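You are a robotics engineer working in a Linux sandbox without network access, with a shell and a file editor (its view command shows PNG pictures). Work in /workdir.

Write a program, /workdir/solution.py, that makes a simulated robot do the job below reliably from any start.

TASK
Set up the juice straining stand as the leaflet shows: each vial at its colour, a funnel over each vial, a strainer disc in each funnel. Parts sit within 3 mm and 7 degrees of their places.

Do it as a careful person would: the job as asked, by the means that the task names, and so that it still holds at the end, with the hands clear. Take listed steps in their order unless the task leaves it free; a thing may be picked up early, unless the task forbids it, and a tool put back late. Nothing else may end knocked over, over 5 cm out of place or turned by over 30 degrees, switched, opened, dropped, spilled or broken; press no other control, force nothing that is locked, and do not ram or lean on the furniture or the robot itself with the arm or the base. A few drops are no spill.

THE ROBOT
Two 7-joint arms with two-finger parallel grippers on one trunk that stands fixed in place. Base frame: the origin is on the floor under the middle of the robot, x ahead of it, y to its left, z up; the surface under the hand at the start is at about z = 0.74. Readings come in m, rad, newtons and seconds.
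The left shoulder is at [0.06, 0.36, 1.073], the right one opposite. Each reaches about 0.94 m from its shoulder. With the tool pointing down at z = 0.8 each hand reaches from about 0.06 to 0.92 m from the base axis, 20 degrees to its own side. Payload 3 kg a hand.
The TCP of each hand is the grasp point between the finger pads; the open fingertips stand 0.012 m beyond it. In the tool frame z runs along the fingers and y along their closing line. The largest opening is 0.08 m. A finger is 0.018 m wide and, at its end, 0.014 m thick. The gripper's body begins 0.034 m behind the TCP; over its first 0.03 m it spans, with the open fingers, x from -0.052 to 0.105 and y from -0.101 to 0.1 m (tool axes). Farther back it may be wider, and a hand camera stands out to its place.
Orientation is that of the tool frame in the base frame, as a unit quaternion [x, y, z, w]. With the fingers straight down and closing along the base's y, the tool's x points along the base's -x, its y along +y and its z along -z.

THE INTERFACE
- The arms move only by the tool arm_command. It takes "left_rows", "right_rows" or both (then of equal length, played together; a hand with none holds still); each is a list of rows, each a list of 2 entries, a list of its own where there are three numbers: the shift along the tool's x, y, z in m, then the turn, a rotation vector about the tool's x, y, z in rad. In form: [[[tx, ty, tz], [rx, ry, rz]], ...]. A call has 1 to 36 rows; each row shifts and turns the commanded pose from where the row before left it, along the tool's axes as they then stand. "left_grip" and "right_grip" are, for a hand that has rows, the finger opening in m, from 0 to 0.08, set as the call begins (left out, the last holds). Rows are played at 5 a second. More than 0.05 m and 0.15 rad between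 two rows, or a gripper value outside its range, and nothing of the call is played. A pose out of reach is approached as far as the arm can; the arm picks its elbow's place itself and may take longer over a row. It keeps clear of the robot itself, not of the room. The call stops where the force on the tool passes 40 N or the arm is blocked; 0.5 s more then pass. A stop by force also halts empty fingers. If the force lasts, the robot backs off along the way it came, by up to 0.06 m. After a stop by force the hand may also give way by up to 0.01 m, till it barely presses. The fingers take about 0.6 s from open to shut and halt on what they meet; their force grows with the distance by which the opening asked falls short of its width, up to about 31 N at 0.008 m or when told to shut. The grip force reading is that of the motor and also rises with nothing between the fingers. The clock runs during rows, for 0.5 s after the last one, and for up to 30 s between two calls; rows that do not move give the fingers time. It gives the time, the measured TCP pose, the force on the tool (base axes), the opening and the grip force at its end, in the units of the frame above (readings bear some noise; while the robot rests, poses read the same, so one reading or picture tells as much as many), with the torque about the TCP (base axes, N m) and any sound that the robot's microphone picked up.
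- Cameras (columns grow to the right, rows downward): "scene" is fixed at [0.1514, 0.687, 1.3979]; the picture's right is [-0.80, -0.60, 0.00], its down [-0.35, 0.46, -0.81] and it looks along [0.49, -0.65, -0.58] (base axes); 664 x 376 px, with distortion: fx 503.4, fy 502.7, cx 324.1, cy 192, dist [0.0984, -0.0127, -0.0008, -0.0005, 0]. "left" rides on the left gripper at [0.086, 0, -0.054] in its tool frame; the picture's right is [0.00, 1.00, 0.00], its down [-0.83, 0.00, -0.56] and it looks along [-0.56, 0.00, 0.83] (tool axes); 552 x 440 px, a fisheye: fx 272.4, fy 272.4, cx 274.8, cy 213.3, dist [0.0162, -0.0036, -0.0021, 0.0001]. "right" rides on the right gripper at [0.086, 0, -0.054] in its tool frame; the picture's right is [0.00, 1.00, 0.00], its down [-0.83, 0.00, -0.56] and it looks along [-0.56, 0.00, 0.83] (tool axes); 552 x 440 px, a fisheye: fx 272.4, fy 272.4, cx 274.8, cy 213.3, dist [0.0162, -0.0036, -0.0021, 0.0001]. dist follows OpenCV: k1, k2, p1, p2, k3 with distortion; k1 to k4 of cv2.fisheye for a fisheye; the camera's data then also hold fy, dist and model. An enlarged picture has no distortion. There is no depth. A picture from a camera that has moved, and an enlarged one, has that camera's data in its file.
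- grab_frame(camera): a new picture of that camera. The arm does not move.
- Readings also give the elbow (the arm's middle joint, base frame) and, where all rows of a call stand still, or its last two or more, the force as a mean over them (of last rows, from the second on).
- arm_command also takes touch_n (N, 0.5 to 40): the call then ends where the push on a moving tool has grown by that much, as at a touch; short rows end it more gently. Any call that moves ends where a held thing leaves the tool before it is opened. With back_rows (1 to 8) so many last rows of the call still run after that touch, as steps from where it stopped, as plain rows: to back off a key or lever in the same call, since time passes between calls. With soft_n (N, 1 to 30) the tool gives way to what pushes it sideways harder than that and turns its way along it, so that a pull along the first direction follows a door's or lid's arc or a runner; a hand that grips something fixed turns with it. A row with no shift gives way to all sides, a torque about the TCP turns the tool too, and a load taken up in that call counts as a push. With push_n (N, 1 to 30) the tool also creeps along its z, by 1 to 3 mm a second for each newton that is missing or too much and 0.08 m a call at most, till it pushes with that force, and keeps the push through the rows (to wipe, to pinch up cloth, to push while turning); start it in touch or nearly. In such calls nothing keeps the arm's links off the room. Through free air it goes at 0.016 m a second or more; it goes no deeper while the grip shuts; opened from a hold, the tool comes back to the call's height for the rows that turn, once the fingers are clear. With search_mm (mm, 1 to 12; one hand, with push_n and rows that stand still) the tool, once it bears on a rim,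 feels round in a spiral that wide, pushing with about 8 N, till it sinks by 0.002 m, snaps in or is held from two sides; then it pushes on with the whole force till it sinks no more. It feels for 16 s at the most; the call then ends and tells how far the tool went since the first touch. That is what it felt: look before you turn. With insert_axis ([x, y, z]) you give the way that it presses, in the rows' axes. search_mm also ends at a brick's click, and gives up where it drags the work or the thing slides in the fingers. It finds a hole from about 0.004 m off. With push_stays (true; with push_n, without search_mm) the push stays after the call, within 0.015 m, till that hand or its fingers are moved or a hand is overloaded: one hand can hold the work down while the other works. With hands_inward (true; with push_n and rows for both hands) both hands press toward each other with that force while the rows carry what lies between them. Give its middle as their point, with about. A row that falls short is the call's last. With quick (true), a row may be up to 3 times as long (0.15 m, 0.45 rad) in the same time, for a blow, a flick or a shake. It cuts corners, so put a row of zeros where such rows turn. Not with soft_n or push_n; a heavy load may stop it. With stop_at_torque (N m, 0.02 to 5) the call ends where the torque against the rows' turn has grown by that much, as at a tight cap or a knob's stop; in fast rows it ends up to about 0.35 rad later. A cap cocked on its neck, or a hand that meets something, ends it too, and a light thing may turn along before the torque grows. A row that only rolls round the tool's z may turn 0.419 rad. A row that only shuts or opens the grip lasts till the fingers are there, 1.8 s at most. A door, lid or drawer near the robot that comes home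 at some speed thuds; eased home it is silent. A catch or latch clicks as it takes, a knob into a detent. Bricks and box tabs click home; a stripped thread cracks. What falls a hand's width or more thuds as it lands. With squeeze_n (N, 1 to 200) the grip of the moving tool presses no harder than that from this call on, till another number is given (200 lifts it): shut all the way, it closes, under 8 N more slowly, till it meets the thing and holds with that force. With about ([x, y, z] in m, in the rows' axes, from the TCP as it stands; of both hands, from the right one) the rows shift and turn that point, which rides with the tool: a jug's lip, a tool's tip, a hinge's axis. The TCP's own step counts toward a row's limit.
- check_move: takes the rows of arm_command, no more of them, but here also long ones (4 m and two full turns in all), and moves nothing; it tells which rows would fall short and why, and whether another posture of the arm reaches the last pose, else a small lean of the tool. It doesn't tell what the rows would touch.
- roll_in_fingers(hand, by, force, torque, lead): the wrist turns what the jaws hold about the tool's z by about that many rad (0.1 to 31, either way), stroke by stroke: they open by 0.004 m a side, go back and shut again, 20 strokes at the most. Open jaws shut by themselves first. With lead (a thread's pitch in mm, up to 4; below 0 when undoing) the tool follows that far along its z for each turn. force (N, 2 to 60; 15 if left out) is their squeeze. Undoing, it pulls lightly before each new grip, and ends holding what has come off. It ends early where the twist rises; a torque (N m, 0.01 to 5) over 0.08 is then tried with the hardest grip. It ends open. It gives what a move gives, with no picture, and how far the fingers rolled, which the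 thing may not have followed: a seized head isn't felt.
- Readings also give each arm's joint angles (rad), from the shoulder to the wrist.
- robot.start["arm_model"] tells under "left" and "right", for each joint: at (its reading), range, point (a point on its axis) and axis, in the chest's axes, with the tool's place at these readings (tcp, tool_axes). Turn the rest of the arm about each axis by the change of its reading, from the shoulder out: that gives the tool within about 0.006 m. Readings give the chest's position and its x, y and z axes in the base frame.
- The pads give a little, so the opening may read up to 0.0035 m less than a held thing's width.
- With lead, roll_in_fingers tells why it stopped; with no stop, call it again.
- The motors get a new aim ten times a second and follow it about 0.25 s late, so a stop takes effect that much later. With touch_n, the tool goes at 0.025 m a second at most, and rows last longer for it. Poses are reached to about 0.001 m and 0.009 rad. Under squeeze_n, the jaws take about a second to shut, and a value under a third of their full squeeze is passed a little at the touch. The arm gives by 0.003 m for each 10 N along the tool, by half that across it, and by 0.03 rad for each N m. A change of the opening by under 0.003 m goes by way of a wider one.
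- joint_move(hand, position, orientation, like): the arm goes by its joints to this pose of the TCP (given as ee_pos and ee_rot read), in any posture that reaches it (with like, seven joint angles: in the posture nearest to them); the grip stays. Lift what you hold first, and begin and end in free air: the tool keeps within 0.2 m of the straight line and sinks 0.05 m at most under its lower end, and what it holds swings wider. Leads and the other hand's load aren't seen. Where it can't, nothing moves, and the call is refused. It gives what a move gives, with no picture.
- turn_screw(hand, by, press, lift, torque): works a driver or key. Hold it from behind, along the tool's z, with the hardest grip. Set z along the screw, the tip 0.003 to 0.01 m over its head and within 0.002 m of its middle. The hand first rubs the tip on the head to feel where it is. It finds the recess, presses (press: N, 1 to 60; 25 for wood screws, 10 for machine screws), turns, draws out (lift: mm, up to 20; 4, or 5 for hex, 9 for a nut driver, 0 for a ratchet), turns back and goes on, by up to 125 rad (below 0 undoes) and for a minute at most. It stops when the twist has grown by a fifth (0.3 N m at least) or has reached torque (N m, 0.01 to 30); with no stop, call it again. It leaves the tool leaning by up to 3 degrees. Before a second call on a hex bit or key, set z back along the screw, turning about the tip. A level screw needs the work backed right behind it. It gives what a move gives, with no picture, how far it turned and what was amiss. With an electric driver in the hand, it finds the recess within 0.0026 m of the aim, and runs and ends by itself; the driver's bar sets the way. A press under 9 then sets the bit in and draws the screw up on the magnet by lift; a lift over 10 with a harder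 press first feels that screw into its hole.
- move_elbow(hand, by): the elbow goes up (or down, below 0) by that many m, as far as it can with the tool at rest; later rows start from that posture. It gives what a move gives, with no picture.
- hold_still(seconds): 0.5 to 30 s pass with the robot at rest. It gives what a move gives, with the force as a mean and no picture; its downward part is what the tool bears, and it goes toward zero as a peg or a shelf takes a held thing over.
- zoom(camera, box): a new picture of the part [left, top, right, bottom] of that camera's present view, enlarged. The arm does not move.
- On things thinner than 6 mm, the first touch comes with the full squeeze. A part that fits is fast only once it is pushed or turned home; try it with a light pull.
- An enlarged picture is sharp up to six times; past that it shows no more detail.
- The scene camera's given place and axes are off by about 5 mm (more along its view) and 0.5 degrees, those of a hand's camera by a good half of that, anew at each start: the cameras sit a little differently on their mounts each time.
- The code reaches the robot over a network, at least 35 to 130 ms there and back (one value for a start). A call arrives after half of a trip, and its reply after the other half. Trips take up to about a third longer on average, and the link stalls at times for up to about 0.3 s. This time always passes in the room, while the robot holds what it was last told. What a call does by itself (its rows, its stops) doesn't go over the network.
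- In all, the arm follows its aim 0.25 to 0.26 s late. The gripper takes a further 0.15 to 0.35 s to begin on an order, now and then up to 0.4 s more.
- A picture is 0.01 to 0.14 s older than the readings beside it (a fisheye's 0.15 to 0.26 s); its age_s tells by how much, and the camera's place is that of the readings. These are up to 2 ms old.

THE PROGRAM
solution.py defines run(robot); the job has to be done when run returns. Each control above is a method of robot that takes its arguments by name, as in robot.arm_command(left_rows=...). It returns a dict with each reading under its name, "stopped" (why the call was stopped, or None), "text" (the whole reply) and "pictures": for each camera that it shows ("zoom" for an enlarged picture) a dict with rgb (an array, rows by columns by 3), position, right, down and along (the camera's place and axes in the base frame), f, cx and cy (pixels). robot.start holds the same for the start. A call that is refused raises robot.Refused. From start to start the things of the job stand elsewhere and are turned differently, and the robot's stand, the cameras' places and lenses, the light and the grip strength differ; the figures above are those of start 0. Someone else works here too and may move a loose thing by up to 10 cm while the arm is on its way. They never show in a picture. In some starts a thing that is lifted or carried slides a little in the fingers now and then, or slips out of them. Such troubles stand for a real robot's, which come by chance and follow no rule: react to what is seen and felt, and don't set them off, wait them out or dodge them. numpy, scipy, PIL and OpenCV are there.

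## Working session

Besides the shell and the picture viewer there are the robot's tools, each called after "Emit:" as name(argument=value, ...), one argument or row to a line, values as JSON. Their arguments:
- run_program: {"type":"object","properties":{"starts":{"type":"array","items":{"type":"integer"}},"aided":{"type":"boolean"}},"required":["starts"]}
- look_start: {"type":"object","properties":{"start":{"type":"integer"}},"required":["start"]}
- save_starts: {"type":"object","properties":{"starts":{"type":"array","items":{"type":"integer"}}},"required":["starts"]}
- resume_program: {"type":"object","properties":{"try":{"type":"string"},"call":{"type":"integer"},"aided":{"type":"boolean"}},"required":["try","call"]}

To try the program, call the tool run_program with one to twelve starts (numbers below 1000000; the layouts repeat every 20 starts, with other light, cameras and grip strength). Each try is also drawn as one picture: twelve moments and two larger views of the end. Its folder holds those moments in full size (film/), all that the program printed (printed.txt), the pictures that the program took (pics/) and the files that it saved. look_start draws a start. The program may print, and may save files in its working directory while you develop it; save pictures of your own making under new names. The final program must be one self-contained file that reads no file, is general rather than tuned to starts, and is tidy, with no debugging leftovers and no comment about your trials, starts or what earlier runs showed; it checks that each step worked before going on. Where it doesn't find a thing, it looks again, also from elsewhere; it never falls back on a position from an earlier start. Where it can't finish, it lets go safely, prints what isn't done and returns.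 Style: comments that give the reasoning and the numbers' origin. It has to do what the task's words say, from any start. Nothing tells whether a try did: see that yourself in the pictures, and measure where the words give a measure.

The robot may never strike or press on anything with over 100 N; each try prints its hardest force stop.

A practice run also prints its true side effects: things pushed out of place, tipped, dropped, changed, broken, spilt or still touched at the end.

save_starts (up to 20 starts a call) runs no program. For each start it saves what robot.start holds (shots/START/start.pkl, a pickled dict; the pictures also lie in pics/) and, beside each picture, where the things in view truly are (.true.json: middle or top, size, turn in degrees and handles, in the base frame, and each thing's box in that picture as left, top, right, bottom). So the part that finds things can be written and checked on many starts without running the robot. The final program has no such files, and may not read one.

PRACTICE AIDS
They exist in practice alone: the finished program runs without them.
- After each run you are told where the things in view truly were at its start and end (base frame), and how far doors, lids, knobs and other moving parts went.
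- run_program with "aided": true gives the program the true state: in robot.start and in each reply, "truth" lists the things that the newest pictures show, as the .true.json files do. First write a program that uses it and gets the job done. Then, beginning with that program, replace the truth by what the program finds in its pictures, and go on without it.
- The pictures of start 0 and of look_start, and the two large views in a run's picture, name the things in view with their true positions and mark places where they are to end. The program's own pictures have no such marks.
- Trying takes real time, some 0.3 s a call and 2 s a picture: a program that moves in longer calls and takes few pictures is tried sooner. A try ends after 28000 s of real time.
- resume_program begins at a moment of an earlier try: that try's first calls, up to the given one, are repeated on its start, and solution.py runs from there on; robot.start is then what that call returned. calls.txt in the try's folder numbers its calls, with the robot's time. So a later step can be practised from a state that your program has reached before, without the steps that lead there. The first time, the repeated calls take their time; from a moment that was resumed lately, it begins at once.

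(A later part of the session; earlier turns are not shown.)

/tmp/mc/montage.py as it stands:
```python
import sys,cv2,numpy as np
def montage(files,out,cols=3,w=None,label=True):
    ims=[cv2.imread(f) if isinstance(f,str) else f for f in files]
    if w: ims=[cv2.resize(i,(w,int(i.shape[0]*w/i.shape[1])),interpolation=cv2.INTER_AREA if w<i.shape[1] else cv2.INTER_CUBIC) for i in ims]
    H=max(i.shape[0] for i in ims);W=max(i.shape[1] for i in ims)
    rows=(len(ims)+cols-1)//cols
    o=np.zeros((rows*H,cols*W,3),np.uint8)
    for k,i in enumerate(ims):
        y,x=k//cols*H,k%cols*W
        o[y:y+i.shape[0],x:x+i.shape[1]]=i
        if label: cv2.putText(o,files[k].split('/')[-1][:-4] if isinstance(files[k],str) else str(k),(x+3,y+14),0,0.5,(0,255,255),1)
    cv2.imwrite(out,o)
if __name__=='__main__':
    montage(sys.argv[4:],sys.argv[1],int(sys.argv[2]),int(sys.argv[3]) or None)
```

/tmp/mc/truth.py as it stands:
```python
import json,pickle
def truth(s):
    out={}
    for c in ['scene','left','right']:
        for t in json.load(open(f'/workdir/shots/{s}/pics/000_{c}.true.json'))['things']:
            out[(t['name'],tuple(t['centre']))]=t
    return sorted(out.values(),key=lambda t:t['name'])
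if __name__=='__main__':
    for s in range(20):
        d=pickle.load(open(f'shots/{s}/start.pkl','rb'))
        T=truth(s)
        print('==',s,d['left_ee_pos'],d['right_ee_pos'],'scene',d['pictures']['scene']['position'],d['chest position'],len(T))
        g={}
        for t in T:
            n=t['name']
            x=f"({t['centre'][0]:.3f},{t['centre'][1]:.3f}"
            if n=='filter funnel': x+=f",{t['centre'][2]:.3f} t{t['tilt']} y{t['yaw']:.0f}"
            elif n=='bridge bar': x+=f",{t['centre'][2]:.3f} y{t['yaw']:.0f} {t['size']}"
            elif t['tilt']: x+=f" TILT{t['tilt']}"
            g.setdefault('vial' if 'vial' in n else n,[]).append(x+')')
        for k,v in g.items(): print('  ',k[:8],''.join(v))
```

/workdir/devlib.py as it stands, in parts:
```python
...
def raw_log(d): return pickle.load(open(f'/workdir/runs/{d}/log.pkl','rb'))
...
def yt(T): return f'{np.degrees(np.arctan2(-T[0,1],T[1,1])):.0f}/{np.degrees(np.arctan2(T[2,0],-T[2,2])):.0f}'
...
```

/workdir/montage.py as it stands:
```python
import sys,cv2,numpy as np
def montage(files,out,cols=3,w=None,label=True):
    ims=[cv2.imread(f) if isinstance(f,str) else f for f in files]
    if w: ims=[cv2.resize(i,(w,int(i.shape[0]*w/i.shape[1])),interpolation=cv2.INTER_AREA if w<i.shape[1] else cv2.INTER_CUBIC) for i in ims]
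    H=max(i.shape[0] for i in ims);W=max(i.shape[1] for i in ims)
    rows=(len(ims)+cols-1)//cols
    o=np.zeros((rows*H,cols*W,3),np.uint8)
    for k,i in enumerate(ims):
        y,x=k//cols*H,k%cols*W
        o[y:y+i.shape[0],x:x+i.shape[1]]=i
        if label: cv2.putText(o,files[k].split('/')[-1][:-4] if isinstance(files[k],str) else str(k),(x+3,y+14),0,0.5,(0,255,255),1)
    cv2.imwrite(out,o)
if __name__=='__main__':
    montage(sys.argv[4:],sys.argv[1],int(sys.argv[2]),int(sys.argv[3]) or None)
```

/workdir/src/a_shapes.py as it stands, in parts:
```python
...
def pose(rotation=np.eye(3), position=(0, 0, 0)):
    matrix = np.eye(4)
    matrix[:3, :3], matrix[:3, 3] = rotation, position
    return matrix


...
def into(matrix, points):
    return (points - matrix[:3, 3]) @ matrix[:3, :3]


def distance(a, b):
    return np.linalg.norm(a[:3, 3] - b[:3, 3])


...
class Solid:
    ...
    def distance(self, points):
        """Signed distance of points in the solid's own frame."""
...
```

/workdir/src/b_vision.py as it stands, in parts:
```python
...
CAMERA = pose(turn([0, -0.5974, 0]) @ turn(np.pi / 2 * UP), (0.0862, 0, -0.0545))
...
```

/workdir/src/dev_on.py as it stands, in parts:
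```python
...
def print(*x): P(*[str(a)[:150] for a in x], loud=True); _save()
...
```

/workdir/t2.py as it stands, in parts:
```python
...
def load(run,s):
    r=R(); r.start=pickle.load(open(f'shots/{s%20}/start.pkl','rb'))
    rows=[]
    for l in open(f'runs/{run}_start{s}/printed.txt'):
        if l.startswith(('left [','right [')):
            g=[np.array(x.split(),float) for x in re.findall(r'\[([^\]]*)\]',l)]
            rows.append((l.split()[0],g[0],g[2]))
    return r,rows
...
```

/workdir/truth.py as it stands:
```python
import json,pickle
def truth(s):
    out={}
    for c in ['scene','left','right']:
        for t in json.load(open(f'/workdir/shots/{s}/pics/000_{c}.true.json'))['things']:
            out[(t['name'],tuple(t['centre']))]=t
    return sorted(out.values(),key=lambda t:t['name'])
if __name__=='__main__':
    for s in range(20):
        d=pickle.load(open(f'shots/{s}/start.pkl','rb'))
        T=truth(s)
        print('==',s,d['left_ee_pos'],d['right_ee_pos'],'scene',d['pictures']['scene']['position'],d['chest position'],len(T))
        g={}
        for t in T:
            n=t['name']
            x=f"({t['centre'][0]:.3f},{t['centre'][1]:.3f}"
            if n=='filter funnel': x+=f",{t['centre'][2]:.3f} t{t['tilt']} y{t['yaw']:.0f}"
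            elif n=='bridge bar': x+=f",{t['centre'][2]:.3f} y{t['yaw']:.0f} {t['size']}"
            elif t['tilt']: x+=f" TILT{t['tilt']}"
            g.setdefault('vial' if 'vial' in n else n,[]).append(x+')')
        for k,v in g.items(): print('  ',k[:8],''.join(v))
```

```bash
cd /workdir; ls shots/0/pics start0/pics; python - <<'E'
import json,glob
f=glob.glob('/workdir/shots/0/pics/*left.true.json')[0]
d=json.load(open(f)); print(type(d)); print(json.dumps(d)[:1200])
E
cat > t59.py <<'E'
import re,numpy as np
np.set_printoptions(precision=1,suppress=True,linewidth=200)
T={120:((710,50),'p709,208 p709,-108 b709,49 v708,161 f708,49 d708,106 v709,106 f708,161 d707,161 v708,50 f709,-7 d709,-63 v708,-6 f708,105 d708,-7 v708,-61'),
121:((410,0),'p409,158 p409,-158 b409,-1 v410,113 f408,56 d407,110 v408,56 f409,-2 d408,56 v409,0 f409,-113 d409,-1 v409,-56 f408,-56 d407,-57 v408,-112'),
123:((610,0),'p609,-159 p609,157 b609,-1 v609,112 f608,-1 d607,110 v609,55 f610,55 d611,55 v609,1 f608,110 d607,-112 v608,-56 f608,-57 d608,0 v608,-112'),
125:((560,50),'p559,-108 p559,208 b559,49 v558,161 f559,48 d558,48 v558,105 f559,161 d559,161 v558,49 f559,-63 d558,-63 v558,-6 f560,104 d561,103 v559,-63'),
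129:((610,50),'p609,-108 p609,207 b608,49 v608,161 f608,105 d608,161 v608,105 f608,-64 d607,48 v609,49 f608,49 d607,-64 v609,-7 f608,-6 d607,105 v608,-63'),
130:((660,100),'p659,-59 p659,257 b659,99 v658,213 f660,211 d659,211 v658,157 f660,99 d660,100 v658,100 f660,155 d658,-14 v658,45 f658,-14 d661,42 v659,-13'),
131:((660,50),'p659,207 p659,-109 b659,49 v658,161 f660,105 d657,49 v658,105 f658,49 d659,-7 v658,50 f659,-8 d659,104 v659,-7 f659,-63 d659,161 v660,-63'),
133:((660,50),'p659,208 p659,-108 b659,50 v658,161 f658,106 d658,161 v658,105 f658,50 d658,105 v659,49 f658,-6 d658,50 v659,-7 f658,162 d659,-7 v659,-63'),
136:((610,100),'p608,-58 p609,258 b609,99 v608,212 f608,156 d609,43 v609,156 f608,43 d609,99 v608,100 f609,212 d609,-13 v608,43 f609,99 d608,211 v608,-12'),
137:((560,50),'p559,208 p559,-108 b559,51 v558,161 f557,-6 d558,49 v558,105 f558,50 d557,-7 v560,51 f558,162 d558,-62 v558,-7 f558,106 d556,162 v558,-63'),
138:((610,50),'p608,-109 p609,207 b609,48 v609,163 f609,105 d607,49 v610,106 f608,-63 d608,-8 v608,50 f609,161 d608,-62 v609,-6 f609,-7 d608,161 v609,-62')}
R={}
for s,(c,t) in T.items():
    tr=[(w[0],np.array(w[1:].split(','),float)-c) for w in t.split()]
    for l in open(f'runs/018_start{s}/dbg.txt'):
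        if m:=re.search(r' plan (\w+) .* (left|right) gap \d+ \S+>(\S+)/(\S+) to \[(.*?)\]',l): pl=m; ce=None
        if m:=re.search(r'held view \d+ sc (\S+) slip \((.*?)\) \[(.*?)\]',l): he=m
        if m:=re.search(r'centre sc (\S+) sh (\S+) part-seat \((.*?)\) in base \((.*?)\) moved \((.*?)\)',l): ce=m
        if (m:=re.search(r' placed (\w+) \((.*?)\)',l)) and ce:
            v=lambda x:np.array(x.split(),float); y=v(pl[5])[1]*1e3-c[1]; hy=min((158,112,56,0,-56,-112,-158),key=lambda h:abs(h-y))
            g=lambda k:next((p-(0,hy) for n,p in tr if n==k and abs(p[1]-hy)<5),None)
            e=g(m[1][0])
            if e is not None:
                R.setdefault(m[1],[]).append(e)
                if m[1]=='disc': print(s,hy,pl[2][0],pl[3],pl[4],'swing',v(he[3])[1],'sc',ce[1],ce[2],'p-s',v(ce[3])[:2],'mv',v(ce[5])[:2],'after',v(m[2])[:2],'TRUE',e+(1,0),'fun',None if g('f') is None else g('f')+(1,0))
for k,v in R.items(): print(k,len(v),np.mean(v,0).round(2).tolist(),np.std(v,0).round(2).tolist())
E
python t59.py
```

```text
shots/0/pics:
000_left.json
000_left.png
000_left.true.json
000_right.json
000_right.png
000_right.true.json
000_scene.json
000_scene.png
000_scene.true.json

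start0/pics:
000_left.json
000_left.png
000_right.json
000_right.png
000_scene.json
000_scene.png
<class 'dict'>
{"time_s": 0.0, "things": [{"name": "pillar", "centre": [0.595, 0.239, 0.786], "size": [0.022, 0.022, 0.093], "yaw": -103.0, "tilt": 0, "foot_top_z": [0.74, 0.833], "box": [285, 152, 308, 197]}, {"name": "pillar", "centre": [0.653, 0.388, 0.786], "size": [0.022, 0.022, 0.093], "yaw": -118.0, "tilt": 0, "foot_top_z": [0.74, 0.833], "box": [384, 190, 417, 238]}, {"name": "bridge bar", "centre": [0.842, 0.195, 0.746], "size": [0.348, 0.044, 0.012], "yaw": -89.0, "tilt": 0, "foot_top_z": [0.74, 0.752], "box": [171, 272, 360, 295]}, {"name": "red vial", "centre": [0.72, 0.383, 0.771], "size": [0.028, 0.027, 0.062], "yaw": -176.0, "tilt": 0, "foot_top_z": [0.74, 0.802], "box": [370, 225, 400, 266]}, {"name": "filter funnel", "centre": [0.713, -0.161, 0.761], "size": [0.043, 0.042, 0.056], "yaw": 13.0, "tilt": 48, "foot_top_z": [0.723, 0.799], "box": [60, 223, 84, 253]}, {"name": "strainer disc", "centre": [0.603, -0.134, 0.762], "size": [0.034, 0.033, 0.045], "yaw": -91.0, "tilt": 0, "foot_top_z": [0.74, 0.785], "box": [47, 165, 74, 192]}, {"name": "yellow vial", "centre": [0.696, 0.309, 0.771], "size": [0.028, 0.027, 0.062], "yaw": -106.0, "tilt": 0, "foot_top_z": [0.74, 0.802], "box": 
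120 112 l 0 0 swing -0.4 sc 0.48 0.25 p-s [ 0.3 -0.5] mv [-0.3  1.7] after [-0.5  0.8] TRUE [-2. -1.] fun [-1. -1.]
120 56 l 0 0 swing 0.0 sc 0.57 0.18 p-s [1.3 1.3] mv [-1.5  0.2] after [0.  1.1] TRUE [-1.  0.] fun [-1. -1.]
120 -56 r 30 0 swing -1.1 sc 0.63 0.23 p-s [0.1 0.4] mv [0.4 1.5] after [-1.3  0.5] TRUE [-1. -1.] fun [ 0. -1.]
120 -112 r 30 0 swing -0.0 sc 0.58 0.23 p-s [ 0.5 -0.5] mv [-0.7  1. ] after [0.2 0.3] TRUE [ 0. -1.] fun None
121 112 r 15 10 swing -1.5 sc 0.64 0.22 p-s [0.7 0.7] mv [-1.2 -0.3] after [-1.5  0. ] TRUE [-2. -2.] fun None
121 56 r 16 30 swing -0.0 sc 0.59 0.22 p-s [0.  0.9] mv [-0.3  1.1] after [-0.7  0.8] TRUE [-1.  0.] fun [-1.  0.]
121 0 r 30 30 swing -0.0 sc 0.44 0.21 p-s [-0.9 -0.2] mv [0.5 1.3] after [-0.1  0.3] TRUE [ 0. -1.] fun [ 0. -2.]
121 -56 l -14 0 swing -1.7 sc 0.49 0.22 p-s [ 1.2 -0.5] mv [-1.5  1.6] after [-1.5 -0. ] TRUE [-2. -1.] fun [-1.  0.]
123 112 r 0 0 swing -1.3 sc 0.66 0.23 p-s [0.6 0.6] mv [0.5 0.7] after [-0.9  0.2] TRUE [-2. -2.] fun [-1. -2.]
123 56 r 0 0 swing -0.0 sc 0.64 0.24 p-s [3.5 1.1] mv [-1.2  0.7] after [1.  0.1] TRUE [ 2. -1.] fun [ 1. -1.]
123 0 r -0 0 swing -0.0 sc 0.62 0.26 p-s [0.3 1.4] mv [-0.2  0.1] after [-0.4  1. ] TRUE [-1.  0.] fun [-1. -1.]
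123 -112 r 1 0 swing -1.1 sc 0.62 0.22 p-s [0.7 0.2] mv [-0.2  2. ] after [-0.6  0.7] TRUE [-2.  0.] fun None
125 112 r 90 -0 swing -1.3 sc 0.47 0.18 p-s [-0.1 -0.4] mv [0.7 2.8] after [ 0.4 -0.1] TRUE [ 0. -1.] fun [ 0. -1.]
125 56 r 91 -0 swing 0.1 sc 0.33 0.18 p-s [0. 0.] mv [0. 0.] after [-0.3  0.6] TRUE [ 2. -3.] fun [ 1. -2.]
125 0 r 30 -0 swing -2.2 sc 0.54 0.19 p-s [0.7 0.7] mv [-1.1  0.6] after [-1.3 -0. ] TRUE [-1. -2.] fun [ 0. -2.]
125 -112 r 15 -0 swing -1.8 sc 0.59 0.20 p-s [ 0.9 -0. ] mv [-1.8  1.3] after [-1.1  0. ] TRUE [-1. -1.] fun [ 0. -1.]
129 112 r 0 0 swing -1.8 sc 0.57 0.23 p-s [1.3 1.2] mv [ 0.3 -2.7] after [-0.1 -0.8] TRUE [-1. -1.] fun None
129 56 r 0 0 swing -1.6 sc 0.63 0.23 p-s [0.2 0.1] mv [-0.3 -1.4] after [-1.   0.4] TRUE [-2. -1.] fun [-1. -1.]
129 0 r 0 0 swing -1.1 sc 0.57 0.23 p-s [1.2 0.3] mv [-1.6 -2.3] after [-0.3 -0.8] TRUE [-2. -2.] fun [-1. -1.]
129 -112 r 45 0 swing -1.8 sc 0.57 0.23 p-s [0.1 0.5] mv [-0.7 -0.6] after [-1.4 -0.2] TRUE [-2. -2.] fun [-1. -2.]
130 112 l 0 0 swing -0.1 sc 0.57 0.22 p-s [-0.  -0.2] mv [-1.   1.5] after [-0.4  1.1] TRUE [ 0. -1.] fun [ 1. -1.]
130 0 r 59 0 swing 0.9 sc 0.47 0.18 p-s [-0.5  0.9] mv [ 1.1 -0.4] after [0.2 0.1] TRUE [1. 0.] fun [ 1. -1.]
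130 -56 r 59 0 swing -0.6 sc 0.46 0.24 p-s [-0.4 -1. ] mv [0.4 2.3] after [ 0.4 -0.5] TRUE [ 2. -2.] fun None
130 -112 r 59 0 swing -2.6 sc 0.52 0.22 p-s [0.7 0.9] mv [0.2 1.3] after [-0.2 -0.1] TRUE [-1. -2.] fun [-1. -2.]
131 112 l 0 0 swing -1.3 sc 0.65 0.22 p-s [-0.2  0.6] mv [-0.2  1.2] after [0.1 1.5] TRUE [ 0. -1.] fun None
131 56 r -0 0 swing 0.0 sc 0.54 0.23 p-s [0.3 1.1] mv [-0.8 -0.1] after [-1.1  0. ] TRUE [ 0. -2.] fun [ 1. -1.]
131 0 r 0 0 swing -1.4 sc 0.56 0.22 p-s [0.6 0.9] mv [-1.4  0.3] after [-1.5 -0.3] TRUE [-2. -1.] fun [-1. -1.]
131 -56 r -0 0 swing -0.4 sc 0.61 0.23 p-s [-0.8  0.4] mv [0.7 1.3] after [-1.3  1. ] TRUE [ 0. -1.] fun [ 0. -2.]
133 112 l -0 0 swing -1.2 sc 0.53 0.23 p-s [1.9 0.2] mv [ 0.  -1.4] after [-0.  -0.4] TRUE [-1. -1.] fun [-1.  0.]
133 56 l -0 0 swing -2.0 sc 0.49 0.18 p-s [1.5 0.3] mv [-0.9 -1.2] after [-0.1 -0.7] TRUE [-1. -1.] fun [-1.  0.]
133 0 r -0 0 swing -0.0 sc 0.39 0.16 p-s [0.4 0.6] mv [ 0.5 -1.7] after [-0.9  0.5] TRUE [-1.  0.] fun [-1.  0.]
133 -56 r -0 0 swing -1.6 sc 0.40 0.16 p-s [-0.4  0.4] mv [ 2.3 -2.3] after [-0.  -0.6] TRUE [ 0. -1.] fun [-1.  0.]
136 112 l 0 0 swing -0.0 sc 0.63 0.23 p-s [ 0.4 -0.8] mv [-1.   0.6] after [-0.7 -0.4] TRUE [-1. -1.] fun [0. 0.]
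136 0 r 90 -0 swing 0.0 sc 0.53 0.23 p-s [0.1 0.8] mv [-0.6  0.8] after [-0.4 -0.3] TRUE [ 0. -1.] fun [ 0. -1.]
136 -56 r 90 -0 swing -0.0 sc 0.44 0.25 p-s [0.  1.3] mv [-0.2  0.1] after [ 0.7 -0.3] TRUE [ 0. -1.] fun [-1. -1.]
136 -112 r 75 -0 swing -0.5 sc 0.55 0.23 p-s [-0.9  0.6] mv [1.4 1.1] after [0.2 1.9] TRUE [ 0. -1.] fun None
137 112 r 0 0 swing -1.1 sc 0.70 0.22 p-s [1.2 0.8] mv [-1.1 -2.1] after [-1.1  0. ] TRUE [-3.  0.] fun [-1.  0.]
137 0 r 0 0 swing -0.8 sc 0.66 0.23 p-s [0.7 1. ] mv [-0.9 -2.3] after [-0.2 -0.1] TRUE [-1. -1.] fun [-1.  0.]
137 -56 r 0 0 swing -0.7 sc 0.62 0.22 p-s [0.9 0.3] mv [-0.5 -1.4] after [-1.1 -0.3] TRUE [-2. -1.] fun [-2.  0.]
137 -112 r 0 0 swing -0.3 sc 0.68 0.23 p-s [0.3 1.2] mv [-0.7 -1. ] after [-0.3  0.3] TRUE [-1.  0.] fun None
138 112 l 0 0 swing -1.1 sc 0.71 0.22 p-s [1.1 1.2] mv [-0.3 -1.2] after [-0.3  0.3] TRUE [-1. -1.] fun [ 0. -1.]
138 0 r -0 0 swing -1.6 sc 0.51 0.18 p-s [0.2 0.3] mv [-0.6  0.9] after [-1.7  0.4] TRUE [-2. -1.] fun None
138 -56 r 0 0 swing -1.1 sc 0.63 0.20 p-s [0.7 0.9] mv [-0.9 -0.5] after [-1.1 -0.1] TRUE [-1. -2.] fun [ 0. -1.]
138 -112 r 0 0 swing -1.6 sc 0.67 0.23 p-s [0.6 0.7] mv [-0.5  0.8] after [-1.   1.2] TRUE [-1.  0.] fun [-1. -1.]
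vial 55 [-1.53, -0.33] [0.63, 0.71]
pillar 22 [-1.09, -0.41] [0.29, 0.49]
bar 11 [-1.09, -0.82] [0.29, 0.72]
funnel 43 [-1.44, -0.88] [0.76, 0.65]
disc 44 [-1.8, -1.05] [1.12, 0.71]
```

```bash
cd /workdir; export OMP_NUM_THREADS=1 OPENBLAS_NUM_THREADS=1; cat > t60.py <<'E'
from devlib import *
L=raw_log('013_start43'); print(len(L),L[0].keys())
for e in L[::2]:
    p=e['pic']; R=np.column_stack([p[n] for n in('right','down','along')]); T=pose(Rotation.from_matrix(R).as_matrix(),p['position'])@np.linalg.inv(CAMERA)
    n,A,q=min(e['arms'],key=lambda a:distance(a[1],T))
    print(n[0],A[:3,3],yt(A),'base',((T-A)[:3,3]*1e3).round(1),'tool',(into(A,T[:3,3])*1e3).round(1),(Rotation.from_matrix(A[:3,:3].T@T[:3,:3]).as_rotvec()*1e3).round(1))
E
python t60.py
```

```text
55 dict_keys(['pic', 'opening', 'mount', 't', 'hues', 'arm', 'arms', 'things', 'held'])
l [0.572 0.209 1.068] -0/0 base [-0.5  0.5  0.2] tool [ 0.5  0.5 -0.2] [ 0.9  1.1 -1.1]
l [0.605 0.159 0.951] -70/10 base [-0.4  0.5  0.1] tool [ 0.6 -0.2  0. ] [ 1.8 -1.2  0.6]
l [0.543 0.359 0.949] 0/25 base [-0.5  0.5 -0. ] tool [0.4 0.5 0.2] [1.6 1.9 1.1]
l [0.633 0.249 0.95 ] 70/10 base [-0.4  0.3  0.2] tool [-0.1  0.5 -0.2] [-1.8  2.  -0.3]
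r [ 0.545 -0.042  0.951] -0/20 base [ 0.1  0.5 -0.3] tool [-0.2  0.5  0.3] [1.2 0.1 0.3]
r [ 0.645 -0.383  0.951] 0/0 base [ 0.2  0.8 -0.4] tool [-0.2  0.8  0.4] [0.6 1.2 0.7]
r [ 0.634 -0.416  0.94 ] -70/4 base [0.4 0.9 0. ] tool [0.7 0.7 0. ] [ 0.6 -0.   1.5]
r [ 0.708 -0.451  0.94 ] -160/4 base [ 0.2  0.6 -0.2] tool [ 0.3 -0.5  0.3] [-1.4 -0.7 -0.6]
l [ 0.553 -0.032  0.939] 0/4 base [-0.8  0.4  0.2] tool [ 0.8  0.4 -0.1] [ 1.3  1.6 -1. ]
l [ 0.558 -0.127  0.926] 140/15 base [-0.6  0.7  0.3] tool [-0.8 -0.1 -0.5] [-0.1 -0.4 -0.4]
l [ 0.638 -0.025  0.972] 110/4 base [-0.2  0.3  0.1] tool [-0.3  0.1 -0.1] [-1.1  1.9  0.8]
l [0.619 0.029 0.864] 13/-0 base [-1.   0.6  0.1] tool [ 0.8  0.8 -0.1] [-0.1  1.5  0.1]
l [ 0.609 -0.057  0.802] 15/-0 base [-0.5  0.4  0.2] tool [ 0.4  0.5 -0.2] [ 0.8  1.8 -1.2]
l [0.651 0.236 0.844] 15/-0 base [-0.4  0.3 -0.1] tool [0.3 0.4 0.1] [1.2 2.4 1.4]
l [0.609 0.056 0.801] 15/1 base [-0.7  0.4  0.4] tool [ 0.6  0.6 -0.4] [1.5 0.5 0.2]
l [0.782 0.297 0.843] 45/0 base [-0.4  0.5 -0.1] tool [-0.1  0.6  0. ] [ 0.7  1.3 -1.1]
l [ 0.669 -0.111  0.94 ] -180/4 base [-0.6  0.5  0.1] tool [-0.6 -0.5 -0.1] [-0.2 -1.3 -0.3]
l [ 0.627 -0.044  0.933] 21/4 base [-0.6  0.4 -0.1] tool [0.4 0.6 0.2] [ 1.3  1.1 -0.3]
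l [ 0.701 -0.076  0.933] 111/4 base [-0.3  0.2  0.3] tool [-0.3  0.2 -0.3] [-1.2  0.6 -0. ]
l [0.468 0.253 0.939] -0/4 base [-0.6  0.2  0.1] tool [ 0.6  0.2 -0. ] [-0.6 -0.2 -1. ]
l [0.524 0.194 0.94 ] 90/4 base [-0.7  0.5  0.1] tool [-0.5  0.7 -0.1] [ 0.3  2.3 -1.3]
l [ 0.549 -0.001  0.939] -0/4 base [-0.7  0.5  0.3] tool [ 0.8  0.5 -0.2] [ 0.2  0.9 -0.3]
l [ 0.556 -0.096  0.925] 140/15 base [-0.8  0.4  0.1] tool [-0.9  0.2 -0.3] [-1.8  1.  -0.5]
l [0.552 0.113 0.94 ] 0/4 base [-0.5  0.6 -0. ] tool [0.5 0.6 0. ] [0.9 0.1 1.4]
l [0.609 0.055 0.939] 90/4 base [-0.7  0.4  0.1] tool [-0.4  0.7 -0.1] [-1.1  0.6  0.6]
l [0.608 0.194 0.955] -85/4 base [-0.6  0.5  0.3] tool [ 0.6 -0.5 -0.3] [ 1.8 -1.7  0.8]
l [0.553 0.113 0.939] -0/4 base [-0.8  0.4  0.1] tool [ 0.8  0.4 -0. ] [ 0.4  0.5 -1. ]
l [0.609 0.055 0.941] 90/4 base [-0.6  0.4  0.1] tool [-0.4  0.6 -0.1] [-1.   0.7  0.1]
```

```bash
cd /workdir; ls; wc -l src/*.py; cat build.sh; free -m; df -h . | tail -1
```

```text
benches
build.sh
cases.py
devlib.py
e1.py
e10.py
e11.py
e12.py
e13.py
e14.py
e2.py
e3.py
e4.py
e5.py
e6.py
e7.py
e8.py
e9.py
ed.py
g1.py
g2.py
g3.py
geo.py
lint.py
mc.py
montage.py
mv.py
pics
runs
shots
solution.py
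src
src_v1
src_v2
src_v3
src_v4
src_v5
start0
t1.py
t10.py
t11.py
t12.py
t13.py
t14.py
t15.py
t16.py
t17.py
t18.py
t19.py
t2.py
t20.py
t21.py
t22.py
t23.py
t24.py
t24b.py
t25.py
t25v.py
t26.py
t27.py
t28.py
t29.py
t3.py
t30.py
t31.py
t32.py
t33.py
t34.py
t35.py
t36.py
t37.py
t38.py
t39.py
t4.py
t40.py
t41.py
t42.py
t43.py
t44.py
t45.py
t46.py
t47.py
t48.py
t49.py
t5.py
t50.py
t51.py
t52.py
t53.py
t54.py
t55.py
t56.py
t57.py
t58.py
t59.py
t6.py
t60.py
t7.py
t8.py
t9.py
tr16.py
truth.py
view
x5.pkl
   346 src/a_shapes.py
   501 src/b_vision.py
   179 src/c_motion.py
   323 src/d_bench.py
    14 src/dev_drop.py
     1 src/dev_off.py
   105 src/dev_on.py
    27 src/dev_survey.py
   413 src/e_plan.py
    54 src/explib.py
   500 src/f_job.py
  2463 total
#!/bin/bash
cd /workdir; cat src/[a-f]_*.py "$@" > solution.py
               total        used        free      shared  buff/cache   available
Mem:            3984         320        3575          13         308        3664
Swap:              0           0           0
/dev/vda        252G  1.9G   80G   3% /
```

```bash
cd /workdir; cat src/f_job.py
```

```text
# ---------------------------------------------------------------------------------------------
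# The job

# The first views, as x and y from the base's middle, yaw and tilt; y and yaw are mirrored for
# the right hand. This close to the base the hand stays in front of the leaflet.
SURVEY = ((0, 0.16, -70, 10), (-0.06, 0.04, 0, 20), (-0.06, 0.36, 0, 25), (0.04, 0.38, 0, 0),
          (0.03, 0.25, 70, 10))


class Job:
    def __init__(self, robot):
        self.robot, self.bench = robot, Bench()
        self.arms = [Arm(robot, 'left'), Arm(robot, 'right')]
        self.arm = None  # the arm at work; the other one rests
        self.hold = None  # how it holds a part, while it does
        self.scene = None  # where the last part was handled
        self.failed = []  # tool poses at which a pick failed
        self.refuted = []  # guesses that a close look has ruled out

    def room(self):
        return Room(self.bench, self.bench.things, lenient=True)

    # Getting about with an empty hand

    def travel(self, arm, target):
        """Goes there over everything that may stand on the table; False if there is no way."""
        room, hand = self.room(), hand_solid(arm.width)
        routed = room.gap(hand, target) >= ROOMY and room.route(
            arm, arm.joints, arm.tool, target, hand, floor=TABLE + 0.14)
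        if routed:
            self.use(arm)
            if arm.can_follow(routed[0]):
                arm.follow(routed[0])
                return True
        return False

    def park(self):
        arm = self.arm
        if arm:
            rest = arm.rest(self.bench.wall)
            if not self.travel(arm, rest):
                # A move by the joints may sink by 0.05 m, and still has to pass over the parts.
                arm.follow(glide(arm.tool, at_height(arm.tool, LOOKOUT + 0.05)))
                if not arm.take_posture(rest, arm.home):
                    raise Trouble(f'the {arm.name} arm finds no way to its rest')
            self.tidy_posture()
        self.arm = None

    def use(self, arm):
        if arm is not self.arm:
            self.park()
            self.arm = arm

    def tidy_posture(self):
        """The elbow drifts from move to move, and would in time reach the wall or a stop."""
        arm, wall = self.arm, self.bench.wall
        if arm and arm.better_posture(wall) is not None:
            clear = at_height(arm.tool, LOOKOUT + 0.01)
            if arm.tool[2, 3] > LOOKOUT or self.travel(arm, clear):
                if (joints := arm.better_posture(wall)) is not None:
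                    arm.take_posture(arm.tool, joints)

    # Looking

    def survey(self):
        """Finds the base, takes views all round it and sets the cameras right on its outline."""
        bench = self.bench
        views = [View(self.robot.start['pictures'][arm.name], arm.mount, arm.width)
                 for arm in self.arms]
        lookouts = [(arm, x) for x in (0.45, 0.65) for arm in self.arms]
        while not (base := find_base(views, (0.25, -0.4), (0.95, 0.4))):  # all within reach
            if not lookouts:
                raise Trouble('the base is not to be seen')
            arm, x = lookouts.pop(0)
            arm.follow(glide(arm.tool, pose(tool_turn(0, 15), (x, 0.2 * arm.side, 1.06)), 0.04))
            views.append(arm.look())
        bench.base, bench.origin, (x, y, _) = base, base.middle, base.middle
        left, right = self.arms
        right.follow(glide(right.tool, right.rest(bench.wall), 0.04), OPEN)
        for arm in (left, right):
            self.use(arm)
            for dx, dy, yaw, tilt in SURVEY:
                target = pose(tool_turn(arm.side * yaw, tilt),
                              (max(x + dx, 0.4), y + arm.side * dy, LOOKOUT))
                arm.follow(glide(arm.tool, target, 0.04), OPEN)
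                views.append(arm.look())
            fit(base, STANDING, [view for view in views if view.mount is arm.mount],
                reaches=(8, 6, 4, 3, 2, 2), mount=arm.mount)
        bench.read_labels(views)
        return views

    def look_at(self, spot, count, heading=0.0):
        """Up to so many views of the spot: along the heading, against it, then from the sides."""
        views = []
        self.tidy_posture()
        for bearing in np.degrees(heading) + np.array([0, 180, 90, -90, 45, -45]):
            # From 0.24 m up the fingertips stay over all parts; 0.14 m aside shows their flanks.
            eye = spot + turn(np.radians(bearing) * UP) @ (-0.14, 0, 0.24)
            arms = sorted(self.arms, key=lambda arm: arm is not self.arm)
            # A hand that cannot face the spot has it in view with the camera straight down.
            for arm, (veer, tilt) in product(arms, ((0, 4), (50, 15), (-50, 15), (100, 34),
                                                    (-100, 34))):
                rotation = tool_turn(bearing + veer, tilt)
                target = pose(rotation, eye - rotation @ CAMERA[:3, 3])
                if np.isfinite(strain(arm, target)) and self.travel(arm, target):
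                    views.append(arm.look())
                    break
            if len(views) == count:
                break
        return views

    def examine(self, guess):
        """Looks at a guess from close by and from several sides; takes in what it finds there."""
        bench = self.bench
        views = self.look_at(guess.middle, 3, np.arctan2(guess.axis[1], guess.axis[0]))
        part, score = bench.identify(guess, views) if len(views) > 1 else (guess, 0)
        if score > FOUND:
            part.settle()
            bench.admit(part, views)
        if part not in bench.parts:
            self.refuted.append(guess)
        return views

    def find_parts(self, views):
        """Takes in what plainly stands upright, then examines the best guesses for the rest."""
        bench = self.bench
        bench.find_upright(views)
        for on_table in (True, False):
            # What fell is more likely near where it was handled: 0.1 m weighs like 0.02 of match.
            ranked = sorted(bench.suspects(views, on_table), key=lambda pair: -pair[1] + (
                0 if self.scene is None else 0.2 * np.linalg.norm(pair[0].middle - self.scene)))
            refuted = len(self.refuted)
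            for guess, score in ranked:
                new = all(np.linalg.norm(guess.middle - other.middle) > 0.025
                          for other in self.refuted + bench.parts)
                if (new and score > THERE and guess.shape in bench.lacking()
                        and len(self.refuted) < refuted + 3):
                    views += self.examine(guess)

    def take_stock(self, views):
        """Looks where the last part was handled and, while things are lacking, ever more widely."""
        bench, self.refuted = self.bench, []
        tour = [bench.base.middle + (dx, dy, 0) for dy in (-0.38, 0, 0.38) for dx in (-0.06, 0.16)]
        first = [] if self.scene is None else [np.r_[self.scene[:2], TABLE + 0.02]]
        tour.sort(key=lambda place: sum(np.linalg.norm(place - spot) for spot in first))
        for places, count in ((first, 3), (tour[:2], 2), (tour[2:], 2)):
            for place in places:
                views += self.look_at(place, count)
            if views:
                bench.find_fixtures(views)
                bench.review(views, 0.4)
                self.find_parts(views)
                if bench.complete():
                    if self.scene is None:
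                        bench.at_first = Search(views, [copy(thing) for thing in bench.things])
                    return

    def inspect(self):
        """Looks along the whole stand and checks that every part is still in its place.

        With all the base in view, this also tells to 0.2 mm how the bar and funnels stand to it.
        """
        bench = self.bench
        views = [view for y in (-0.09, 0.09)
                 for view in self.look_at(apply(bench.base.at, np.array([0, y, 0.04])), 1)]
        bench.refit(bench.base, views)
        gone = bench.review(views, 0.4)
        if gone:
            self.scene = gone[0].middle
            raise Trouble(f'a {gone[0].shape.name} is not where it was')
        for part in bench.placed(BAR) + bench.placed(FUNNEL):
            bench.refit(part, views)
            part.base_at = np.linalg.inv(part.at) @ bench.base.at

    # Handling one part

    def choose(self, tasks):
        """The best plan that the robot agrees to, or None. An arm it keeps refusing is left out."""
        self.tidy_posture()
        arms = list(self.arms)
        while arms:
            refused = []
            for plan in islice(plans(self.bench, arms, tasks, self.failed), 8):
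                self.use(plan.arm)
                if plan.arm.can_follow(plan.path):
                    return plan
                refused.append(plan.arm)
            if len(refused) < 8:
                break
            arms.remove(max(arms, key=refused.count))
        return None

    def reach(self, arm, part, approach, opening, planned):
        """Takes a last look at the part, then lowers the fingers to the planned pose beside it."""
        self.scene, before = part.middle, Thing(part.shape, part.at)
        arm.follow(approach, opening)
        gone = self.bench.review([arm.look()], 0.3)
        if gone or np.linalg.norm(part.middle - before.middle) > 0.006:
            self.scene = gone[0].middle if gone else self.scene
            raise Trouble(f'a {(gone or [part])[0].shape.name} is not where it was')
        target = part.at @ np.linalg.inv(before.at) @ planned
        self.failed.append(target)  # till it has worked
        arm.follow(glide(arm.tool, withdrawn(target, 0.035)))
        arm.feel(target, 0.005, 6)
        self.bench.forget(part)  # from here on it may have moved
        if not arm.is_at(target, 0.005, 0.05):
            raise Trouble(f'the fingers met something on their way down to the {part.shape.name}')
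        return target

    def push(self, part):
        """Pushes a part to where the hand has room and finds it again; False if there is no way."""
        self.tidy_posture()
        ways = pushes(self.bench, self.arms, part, self.failed)
        for arm, approach, start, end in islice(ways, 12):
            self.use(arm)
            if arm.can_follow(approach + glide(approach[-1], start) + glide(start, end)):
                stroke = (end - start)[:3, 3]
                start = self.reach(arm, part, approach, 0, start)
                arm.feel(shifted(start, stroke), 0.004, 6)  # the bar, the heaviest, weighs 2.4 N
                self.scene = part.middle + (arm.tool - start)[:3, 3]
                arm.follow(glide(arm.tool, shifted(arm.tool, -0.004 * unit(stroke))))
                self.let_go()
                self.take_stock([])
                return True
        return False

    def pick(self, plan):
        arm, hold = plan.arm, plan.hold
        target = self.reach(arm, hold.part, plan.approach, hold.opening, plan.pick)
        arm.grip(0)
        # The pads centre the part between them; along them it stays where it stood.
        offset = into(arm.tool, target[:3, 3]) * [1, 0, 1]
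        hold.local = hold.local @ pose(position=-offset)
        self.hold = hold
        self.check_grip()
        if plan.draw.any():
            arm.follow(glide(arm.tool, shifted(arm.tool, plan.draw), 0.004))
        self.failed.pop()

    def holding(self):
        """The pads give by up to 3.5 mm, so the opening reads that much less than the part."""
        return self.hold is not None and -0.0045 < self.arm.width - self.hold.width < 0.003

    def check_grip(self):
        if not self.holding():
            raise Trouble(f'the fingers do not hold the {self.hold.part.shape.name}')

    def way_to(self, seat):
        arm, hold, room = self.arm, self.hold, self.room()
        return hold.carry(room, arm, arm.joints, arm.tool, seat, hold.deliveries(room, seat))

    def carry(self, seat):
        path = self.way_to(seat)
        if not path:
            raise Trouble(f'there is no free way for the {self.hold.part.shape.name}')
        try:
            self.arm.follow(path)
        finally:
            self.scene = self.arm.tool[:3, 3]
        self.check_grip()

    def measure_held(self, view):
        """Where the part is in the fingers. It may have slid along the pads or swung between them.

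        Seen along its axis a part looks much the same after a swing, so the likelier pose wins:
        a slide of 0.01 m or a swing of 10 degrees has to earn 0.05 of match.
        """
        hold, axes = self.hold, view.tool[:3, :3]
        before, tried = Thing(hold.part.shape, view.tool @ np.linalg.inv(hold.local)), []
        likely = product(np.outer((0, 0.008, -0.008, 0.016), -axes[2]), (0, -9, 9))  # by its weight
        others = product(product((-0.007, 0, 0.007), [0], (-0.008, 0, 0.008, 0.016, 0.024)),
                         range(-36, 37, 9))
        for slips in (likely, others):
            for slide, swing in slips:
                rotation = turn([0, np.radians(swing), 0])
                slip = pose(rotation, slide + PAD_MIDDLE * (UP - rotation[:, 2]))
                for play in (0.2,) if swing else (0.2, 0.001):
                    guess = Thing(before.shape, view.tool @ slip @ np.linalg.inv(hold.local))
                    fit(guess, freedom((0.004, 0.0004, 0.006), (0.015, play, 0.015), axes), [view],
                        reaches=(12, 8, 5, 3, 2, 2))
                    score = match(guess, [view])[0]
                    tried.append((score - 5 * np.linalg.norm(guess.middle - before.middle)
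                                  - 0.3 * angle_between(guess.at, before.at), score, guess))
            _, score, best = max(tried, key=lambda entry: entry[0])
            if score > 0.55:
                break
        if score < 0.3:
            raise Trouble(f'the {hold.part.shape.name} is not to be seen in the fingers')
        hold.part.at, hold.local = best.at, np.linalg.inv(best.at) @ view.tool

    def aim(self, seat):
        """Looks at the held part and its seat in one picture, so that the camera's errors cancel.

        Returns the tool pose, in the terms of the arm's readings, that puts the part in the seat.
        """
        arm, part, bench = self.arm, self.hold.part, self.bench
        view = arm.look()
        if seat.bearer.shape is FUNNEL:  # its rim could pass for the disc's
            part.at = view.tool @ np.linalg.inv(self.hold.local)
            bench.refit(seat.bearer, [view], [part])
            self.measure_held(view.ignoring(seat.bearer))
        else:
            self.measure_held(view)
        if bench.refit(seat.bearer, [view], [part]) is False:
            self.scene = seat.at[:3, 3]
            raise Trouble(f'the {seat.bearer.shape.name} is not where it was')
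        return seat.straighten(part) @ np.linalg.inv(part.at) @ arm.tool

    def insert(self, seat, target):
        """Lowers the part by touch. True if it comes to rest at the seat's depth."""
        arm, play = self.arm, 0.002 if seat.depth else 0.005  # the table has no rim to catch on

        def high():
            self.check_grip()
            return arm.tool[2, 3] - target[2, 3] > play

        above, below = (shifted(target, z * UP) for z in (seat.depth + 2 * play, -2 * play))
        arm.feel(above, 0.004, 4)
        if not arm.is_at(above, 0.004, 0.05):
            return False
        arm.settle(above)
        # The arm stops 0.25 s late; rows of 1.5 mm keep that to 2 mm, or some 6 N. A part that
        # rubs on the wall of its hole needs the firmer push; one on the rim needs the search.
        for force in (3, 6):
            if high():
                arm.feel(below, 0.0015, force)
        if high() and seat.depth and seat.shape is not BAR:
            arm.command([STILL] * 5, push_n=6, search_mm=3, insert_axis=(-arm.tool[2, :3]).tolist())
        return not high() and arm.tool[2, 3] > target[2, 3] - play and arm.is_at(target, 0.006, 0.1)

    def centre(self, seat):
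        """Shifts a seated part over its hole in the base, or each seat's 1 mm of play would add up.

        The height of a seated part is known, so one picture tells its place to about 0.6 mm.
        """
        arm, part, bench = self.arm, self.hold.part, self.bench
        view = arm.look()
        bench.refit(seat.bearer, [view])
        if bench.refit(part, [view]):
            base = seat.bearer.at @ seat.bearer.base_at  # the base itself is mostly hidden
            x, y, _ = into(base, part.middle)
            aside = min(np.r_[VIAL_HOLES, PILLAR_HOLES] - y, key=abs)
            offset = base[:3, :2] @ np.clip((-x, aside), -0.002, 0.002)
            arm.settle(shifted(arm.tool, offset + 0.0007 * UP))  # just off its seat, to slide

    def place(self, seat):
        arm, hold, bench = self.arm, self.hold, self.bench
        self.carry(seat)
        for _ in range(5):
            target = self.aim(seat)
            hover = shifted(target, (seat.depth + HOVER) * UP)
            roomy = self.room().gap(hand_solid(hold.opening), target) > TIGHT
            if not roomy or not arm.is_at(hover, 0.02, 0.1):  # the part has slipped by much
                self.carry(seat)
            elif self.insert(seat, target):
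                break
            else:
                arm.follow(glide(arm.tool, at_height(arm.tool, hover[2, 3]), 0.008))
        else:
            raise Trouble(f'the {hold.part.shape.name} does not go into its place')
        part = hold.part
        part.at = target @ np.linalg.inv(hold.local)
        part.at = seat.straighten(part)
        bench.parts.append(part)
        bench.note_seat(part)
        if part.bearer:
            self.centre(seat)
        self.let_go()
        views = [arm.look()]
        if part.shape is VIAL and openness(part, views, bench.without(part)) < 0.1:
            views += self.look_at(part.middle, 2)  # a slanted hand does not see into it
        bench.refit(seat.bearer, views)
        there = bench.refit(part, views)
        tell_ends(part, views, bench.without(part))
        if there is False or part.bearer and not seat.holds(part):
            bench.forget(part)
            raise Trouble(f'the {part.shape.name} did not stay in its place')

    def let_go(self):
        """Opens the fingers a little and draws the hand up."""
        arm = self.arm
        if self.hold:
            arm.grip(min(OPEN, max(arm.width, self.hold.width) + 2 * FINGER_GAP))
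        self.hold = None
        if arm.tool[2, 3] < LOOKOUT - 0.02:
            arm.follow(glide(arm.tool, withdrawn(arm.tool, 0.045), 0.012))

    def move(self, tasks):
        """Carries out one of the tasks. False if there is no plan for any."""
        plan = self.choose(tasks) if tasks else None
        if plan:
            self.pick(plan)
            self.place(plan.seat)
        return plan is not None

    # The order of work

    def set_aside(self, part):
        """Moves the part to where it can go on from: upright, or else laid down in a better way."""
        bench = self.bench
        if can_be_picked(Room(bench, bench.without(part)), self.arms, part):
            for lying in (False, True) if part.lean > LYING and part.shape.leans else (False,):
                seats = stepping_stones(bench, self.arms, part, lying)
                while some := list(islice(seats, 8)):  # it takes long to work them all out
                    if self.move([(part, seat) for seat in some]):
                        return True
        return False

    def clear_the_way(self, step):
        """Moves aside a later step's part that the stand would hem in; False if there is none."""
        bench = self.bench
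        for shape in STEPS[STEPS.index(step) + 1:]:
            for part in bench.loose(shape):
                if bench.base.distance(part.cloud).min() < 0.11 and not part.vetted:
                    part.vetted, later = True, bench.as_built_up_to(part)
                    plan = next(plans(later, self.arms, [(part, later.seats(shape)[0])], tries=30),
                                None)
                    if (not plan or plan.gap < 0.006) and self.set_aside(part):
                        return True
        return False

    def advance(self, step):
        """Puts one part of this step in its place, or moves one to where that will be possible."""
        bench = self.bench
        loose = bench.loose(step)
        # Lying parts need a slanted hand at the stand, so they go first, while there is room.
        for parts in ([part for part in loose if part.lean > LYING],
                      [part for part in loose if part.lean <= LYING]):
            if self.move(bench.tasks(parts)) or any(map(self.set_aside, parts)):
                return
        if not any(map(self.push, loose)):
            raise Trouble(f'there is no way to get a {step.name} to its place')

    def free_hand(self):
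        """Sets down what the hand still holds, if need be right where it is, and lets go."""
        arm, hold = self.arm, self.hold
        arm.read(self.robot.hold_still(seconds=1))  # what fell comes to rest meanwhile
        if self.holding() and not hold.stuck:
            part, hold.stuck = hold.part, True  # should this fail as well, there is no third try
            part.at = arm.tool @ np.linalg.inv(hold.local)
            for lying in (False, True) if part.shape.leans else (False,):
                if seat := next(filter(self.way_to, self.bench.spare_seats(part, lying)), None):
                    self.place(seat)
                    return
        if hold and arm.width > 0.003:
            arm.feel(at_height(arm.tool, TABLE + 0.012), 0.003, 3)
        self.let_go()

    def undone(self):
        return [shape for shape in STEPS if len(self.bench.placed(shape)) < NEEDED[shape]]

    def work(self):
        bench = self.bench
        views, unsure, begun, setbacks, most = self.survey(), True, STEPS[0], 0, 0
        for _ in range(80):  # 18 parts, and ample room for second tries
            try:
                if unsure:
                    self.free_hand()
                    self.take_stock(views if self.scene is None else [])
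                    unsure = False
                if (placed := sum(len(bench.placed(shape)) for shape in STEPS)) > most:
                    setbacks, most = 0, placed
                step = next(iter(self.undone()), None)
                if step is not begun:
                    self.inspect()
                    begun = step
                if step is None:
                    return
                if not bench.loose(step):
                    setbacks += 3  # each search has been all over the table
                    raise Trouble(f'a {step.name} is not to be found')
                if not self.clear_the_way(step):
                    self.advance(step)
            except (Trouble, self.robot.Refused) as trouble:
                unsure, setbacks = True, setbacks + 1
                if setbacks >= 12:  # since the stand last grew
                    raise
                print(f'Taking stock: {trouble}.')
        raise Trouble('the work does not get on')

    def finish(self):
        if self.hold:
            self.hold.stuck = True
            self.free_hand()
        self.park()


def run(robot):
    job = Job(robot)
    for stage in (job.work, job.finish):
        try:
            stage()
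        except (Trouble, robot.Refused) as trouble:
            print(f'Stopped: {trouble}.')
    for shape in job.undone():
        print(f'Not done: {NEEDED[shape] - len(job.bench.placed(shape))} x {shape.name}.')
    if not job.undone():
        print('The stand is set up.')
```

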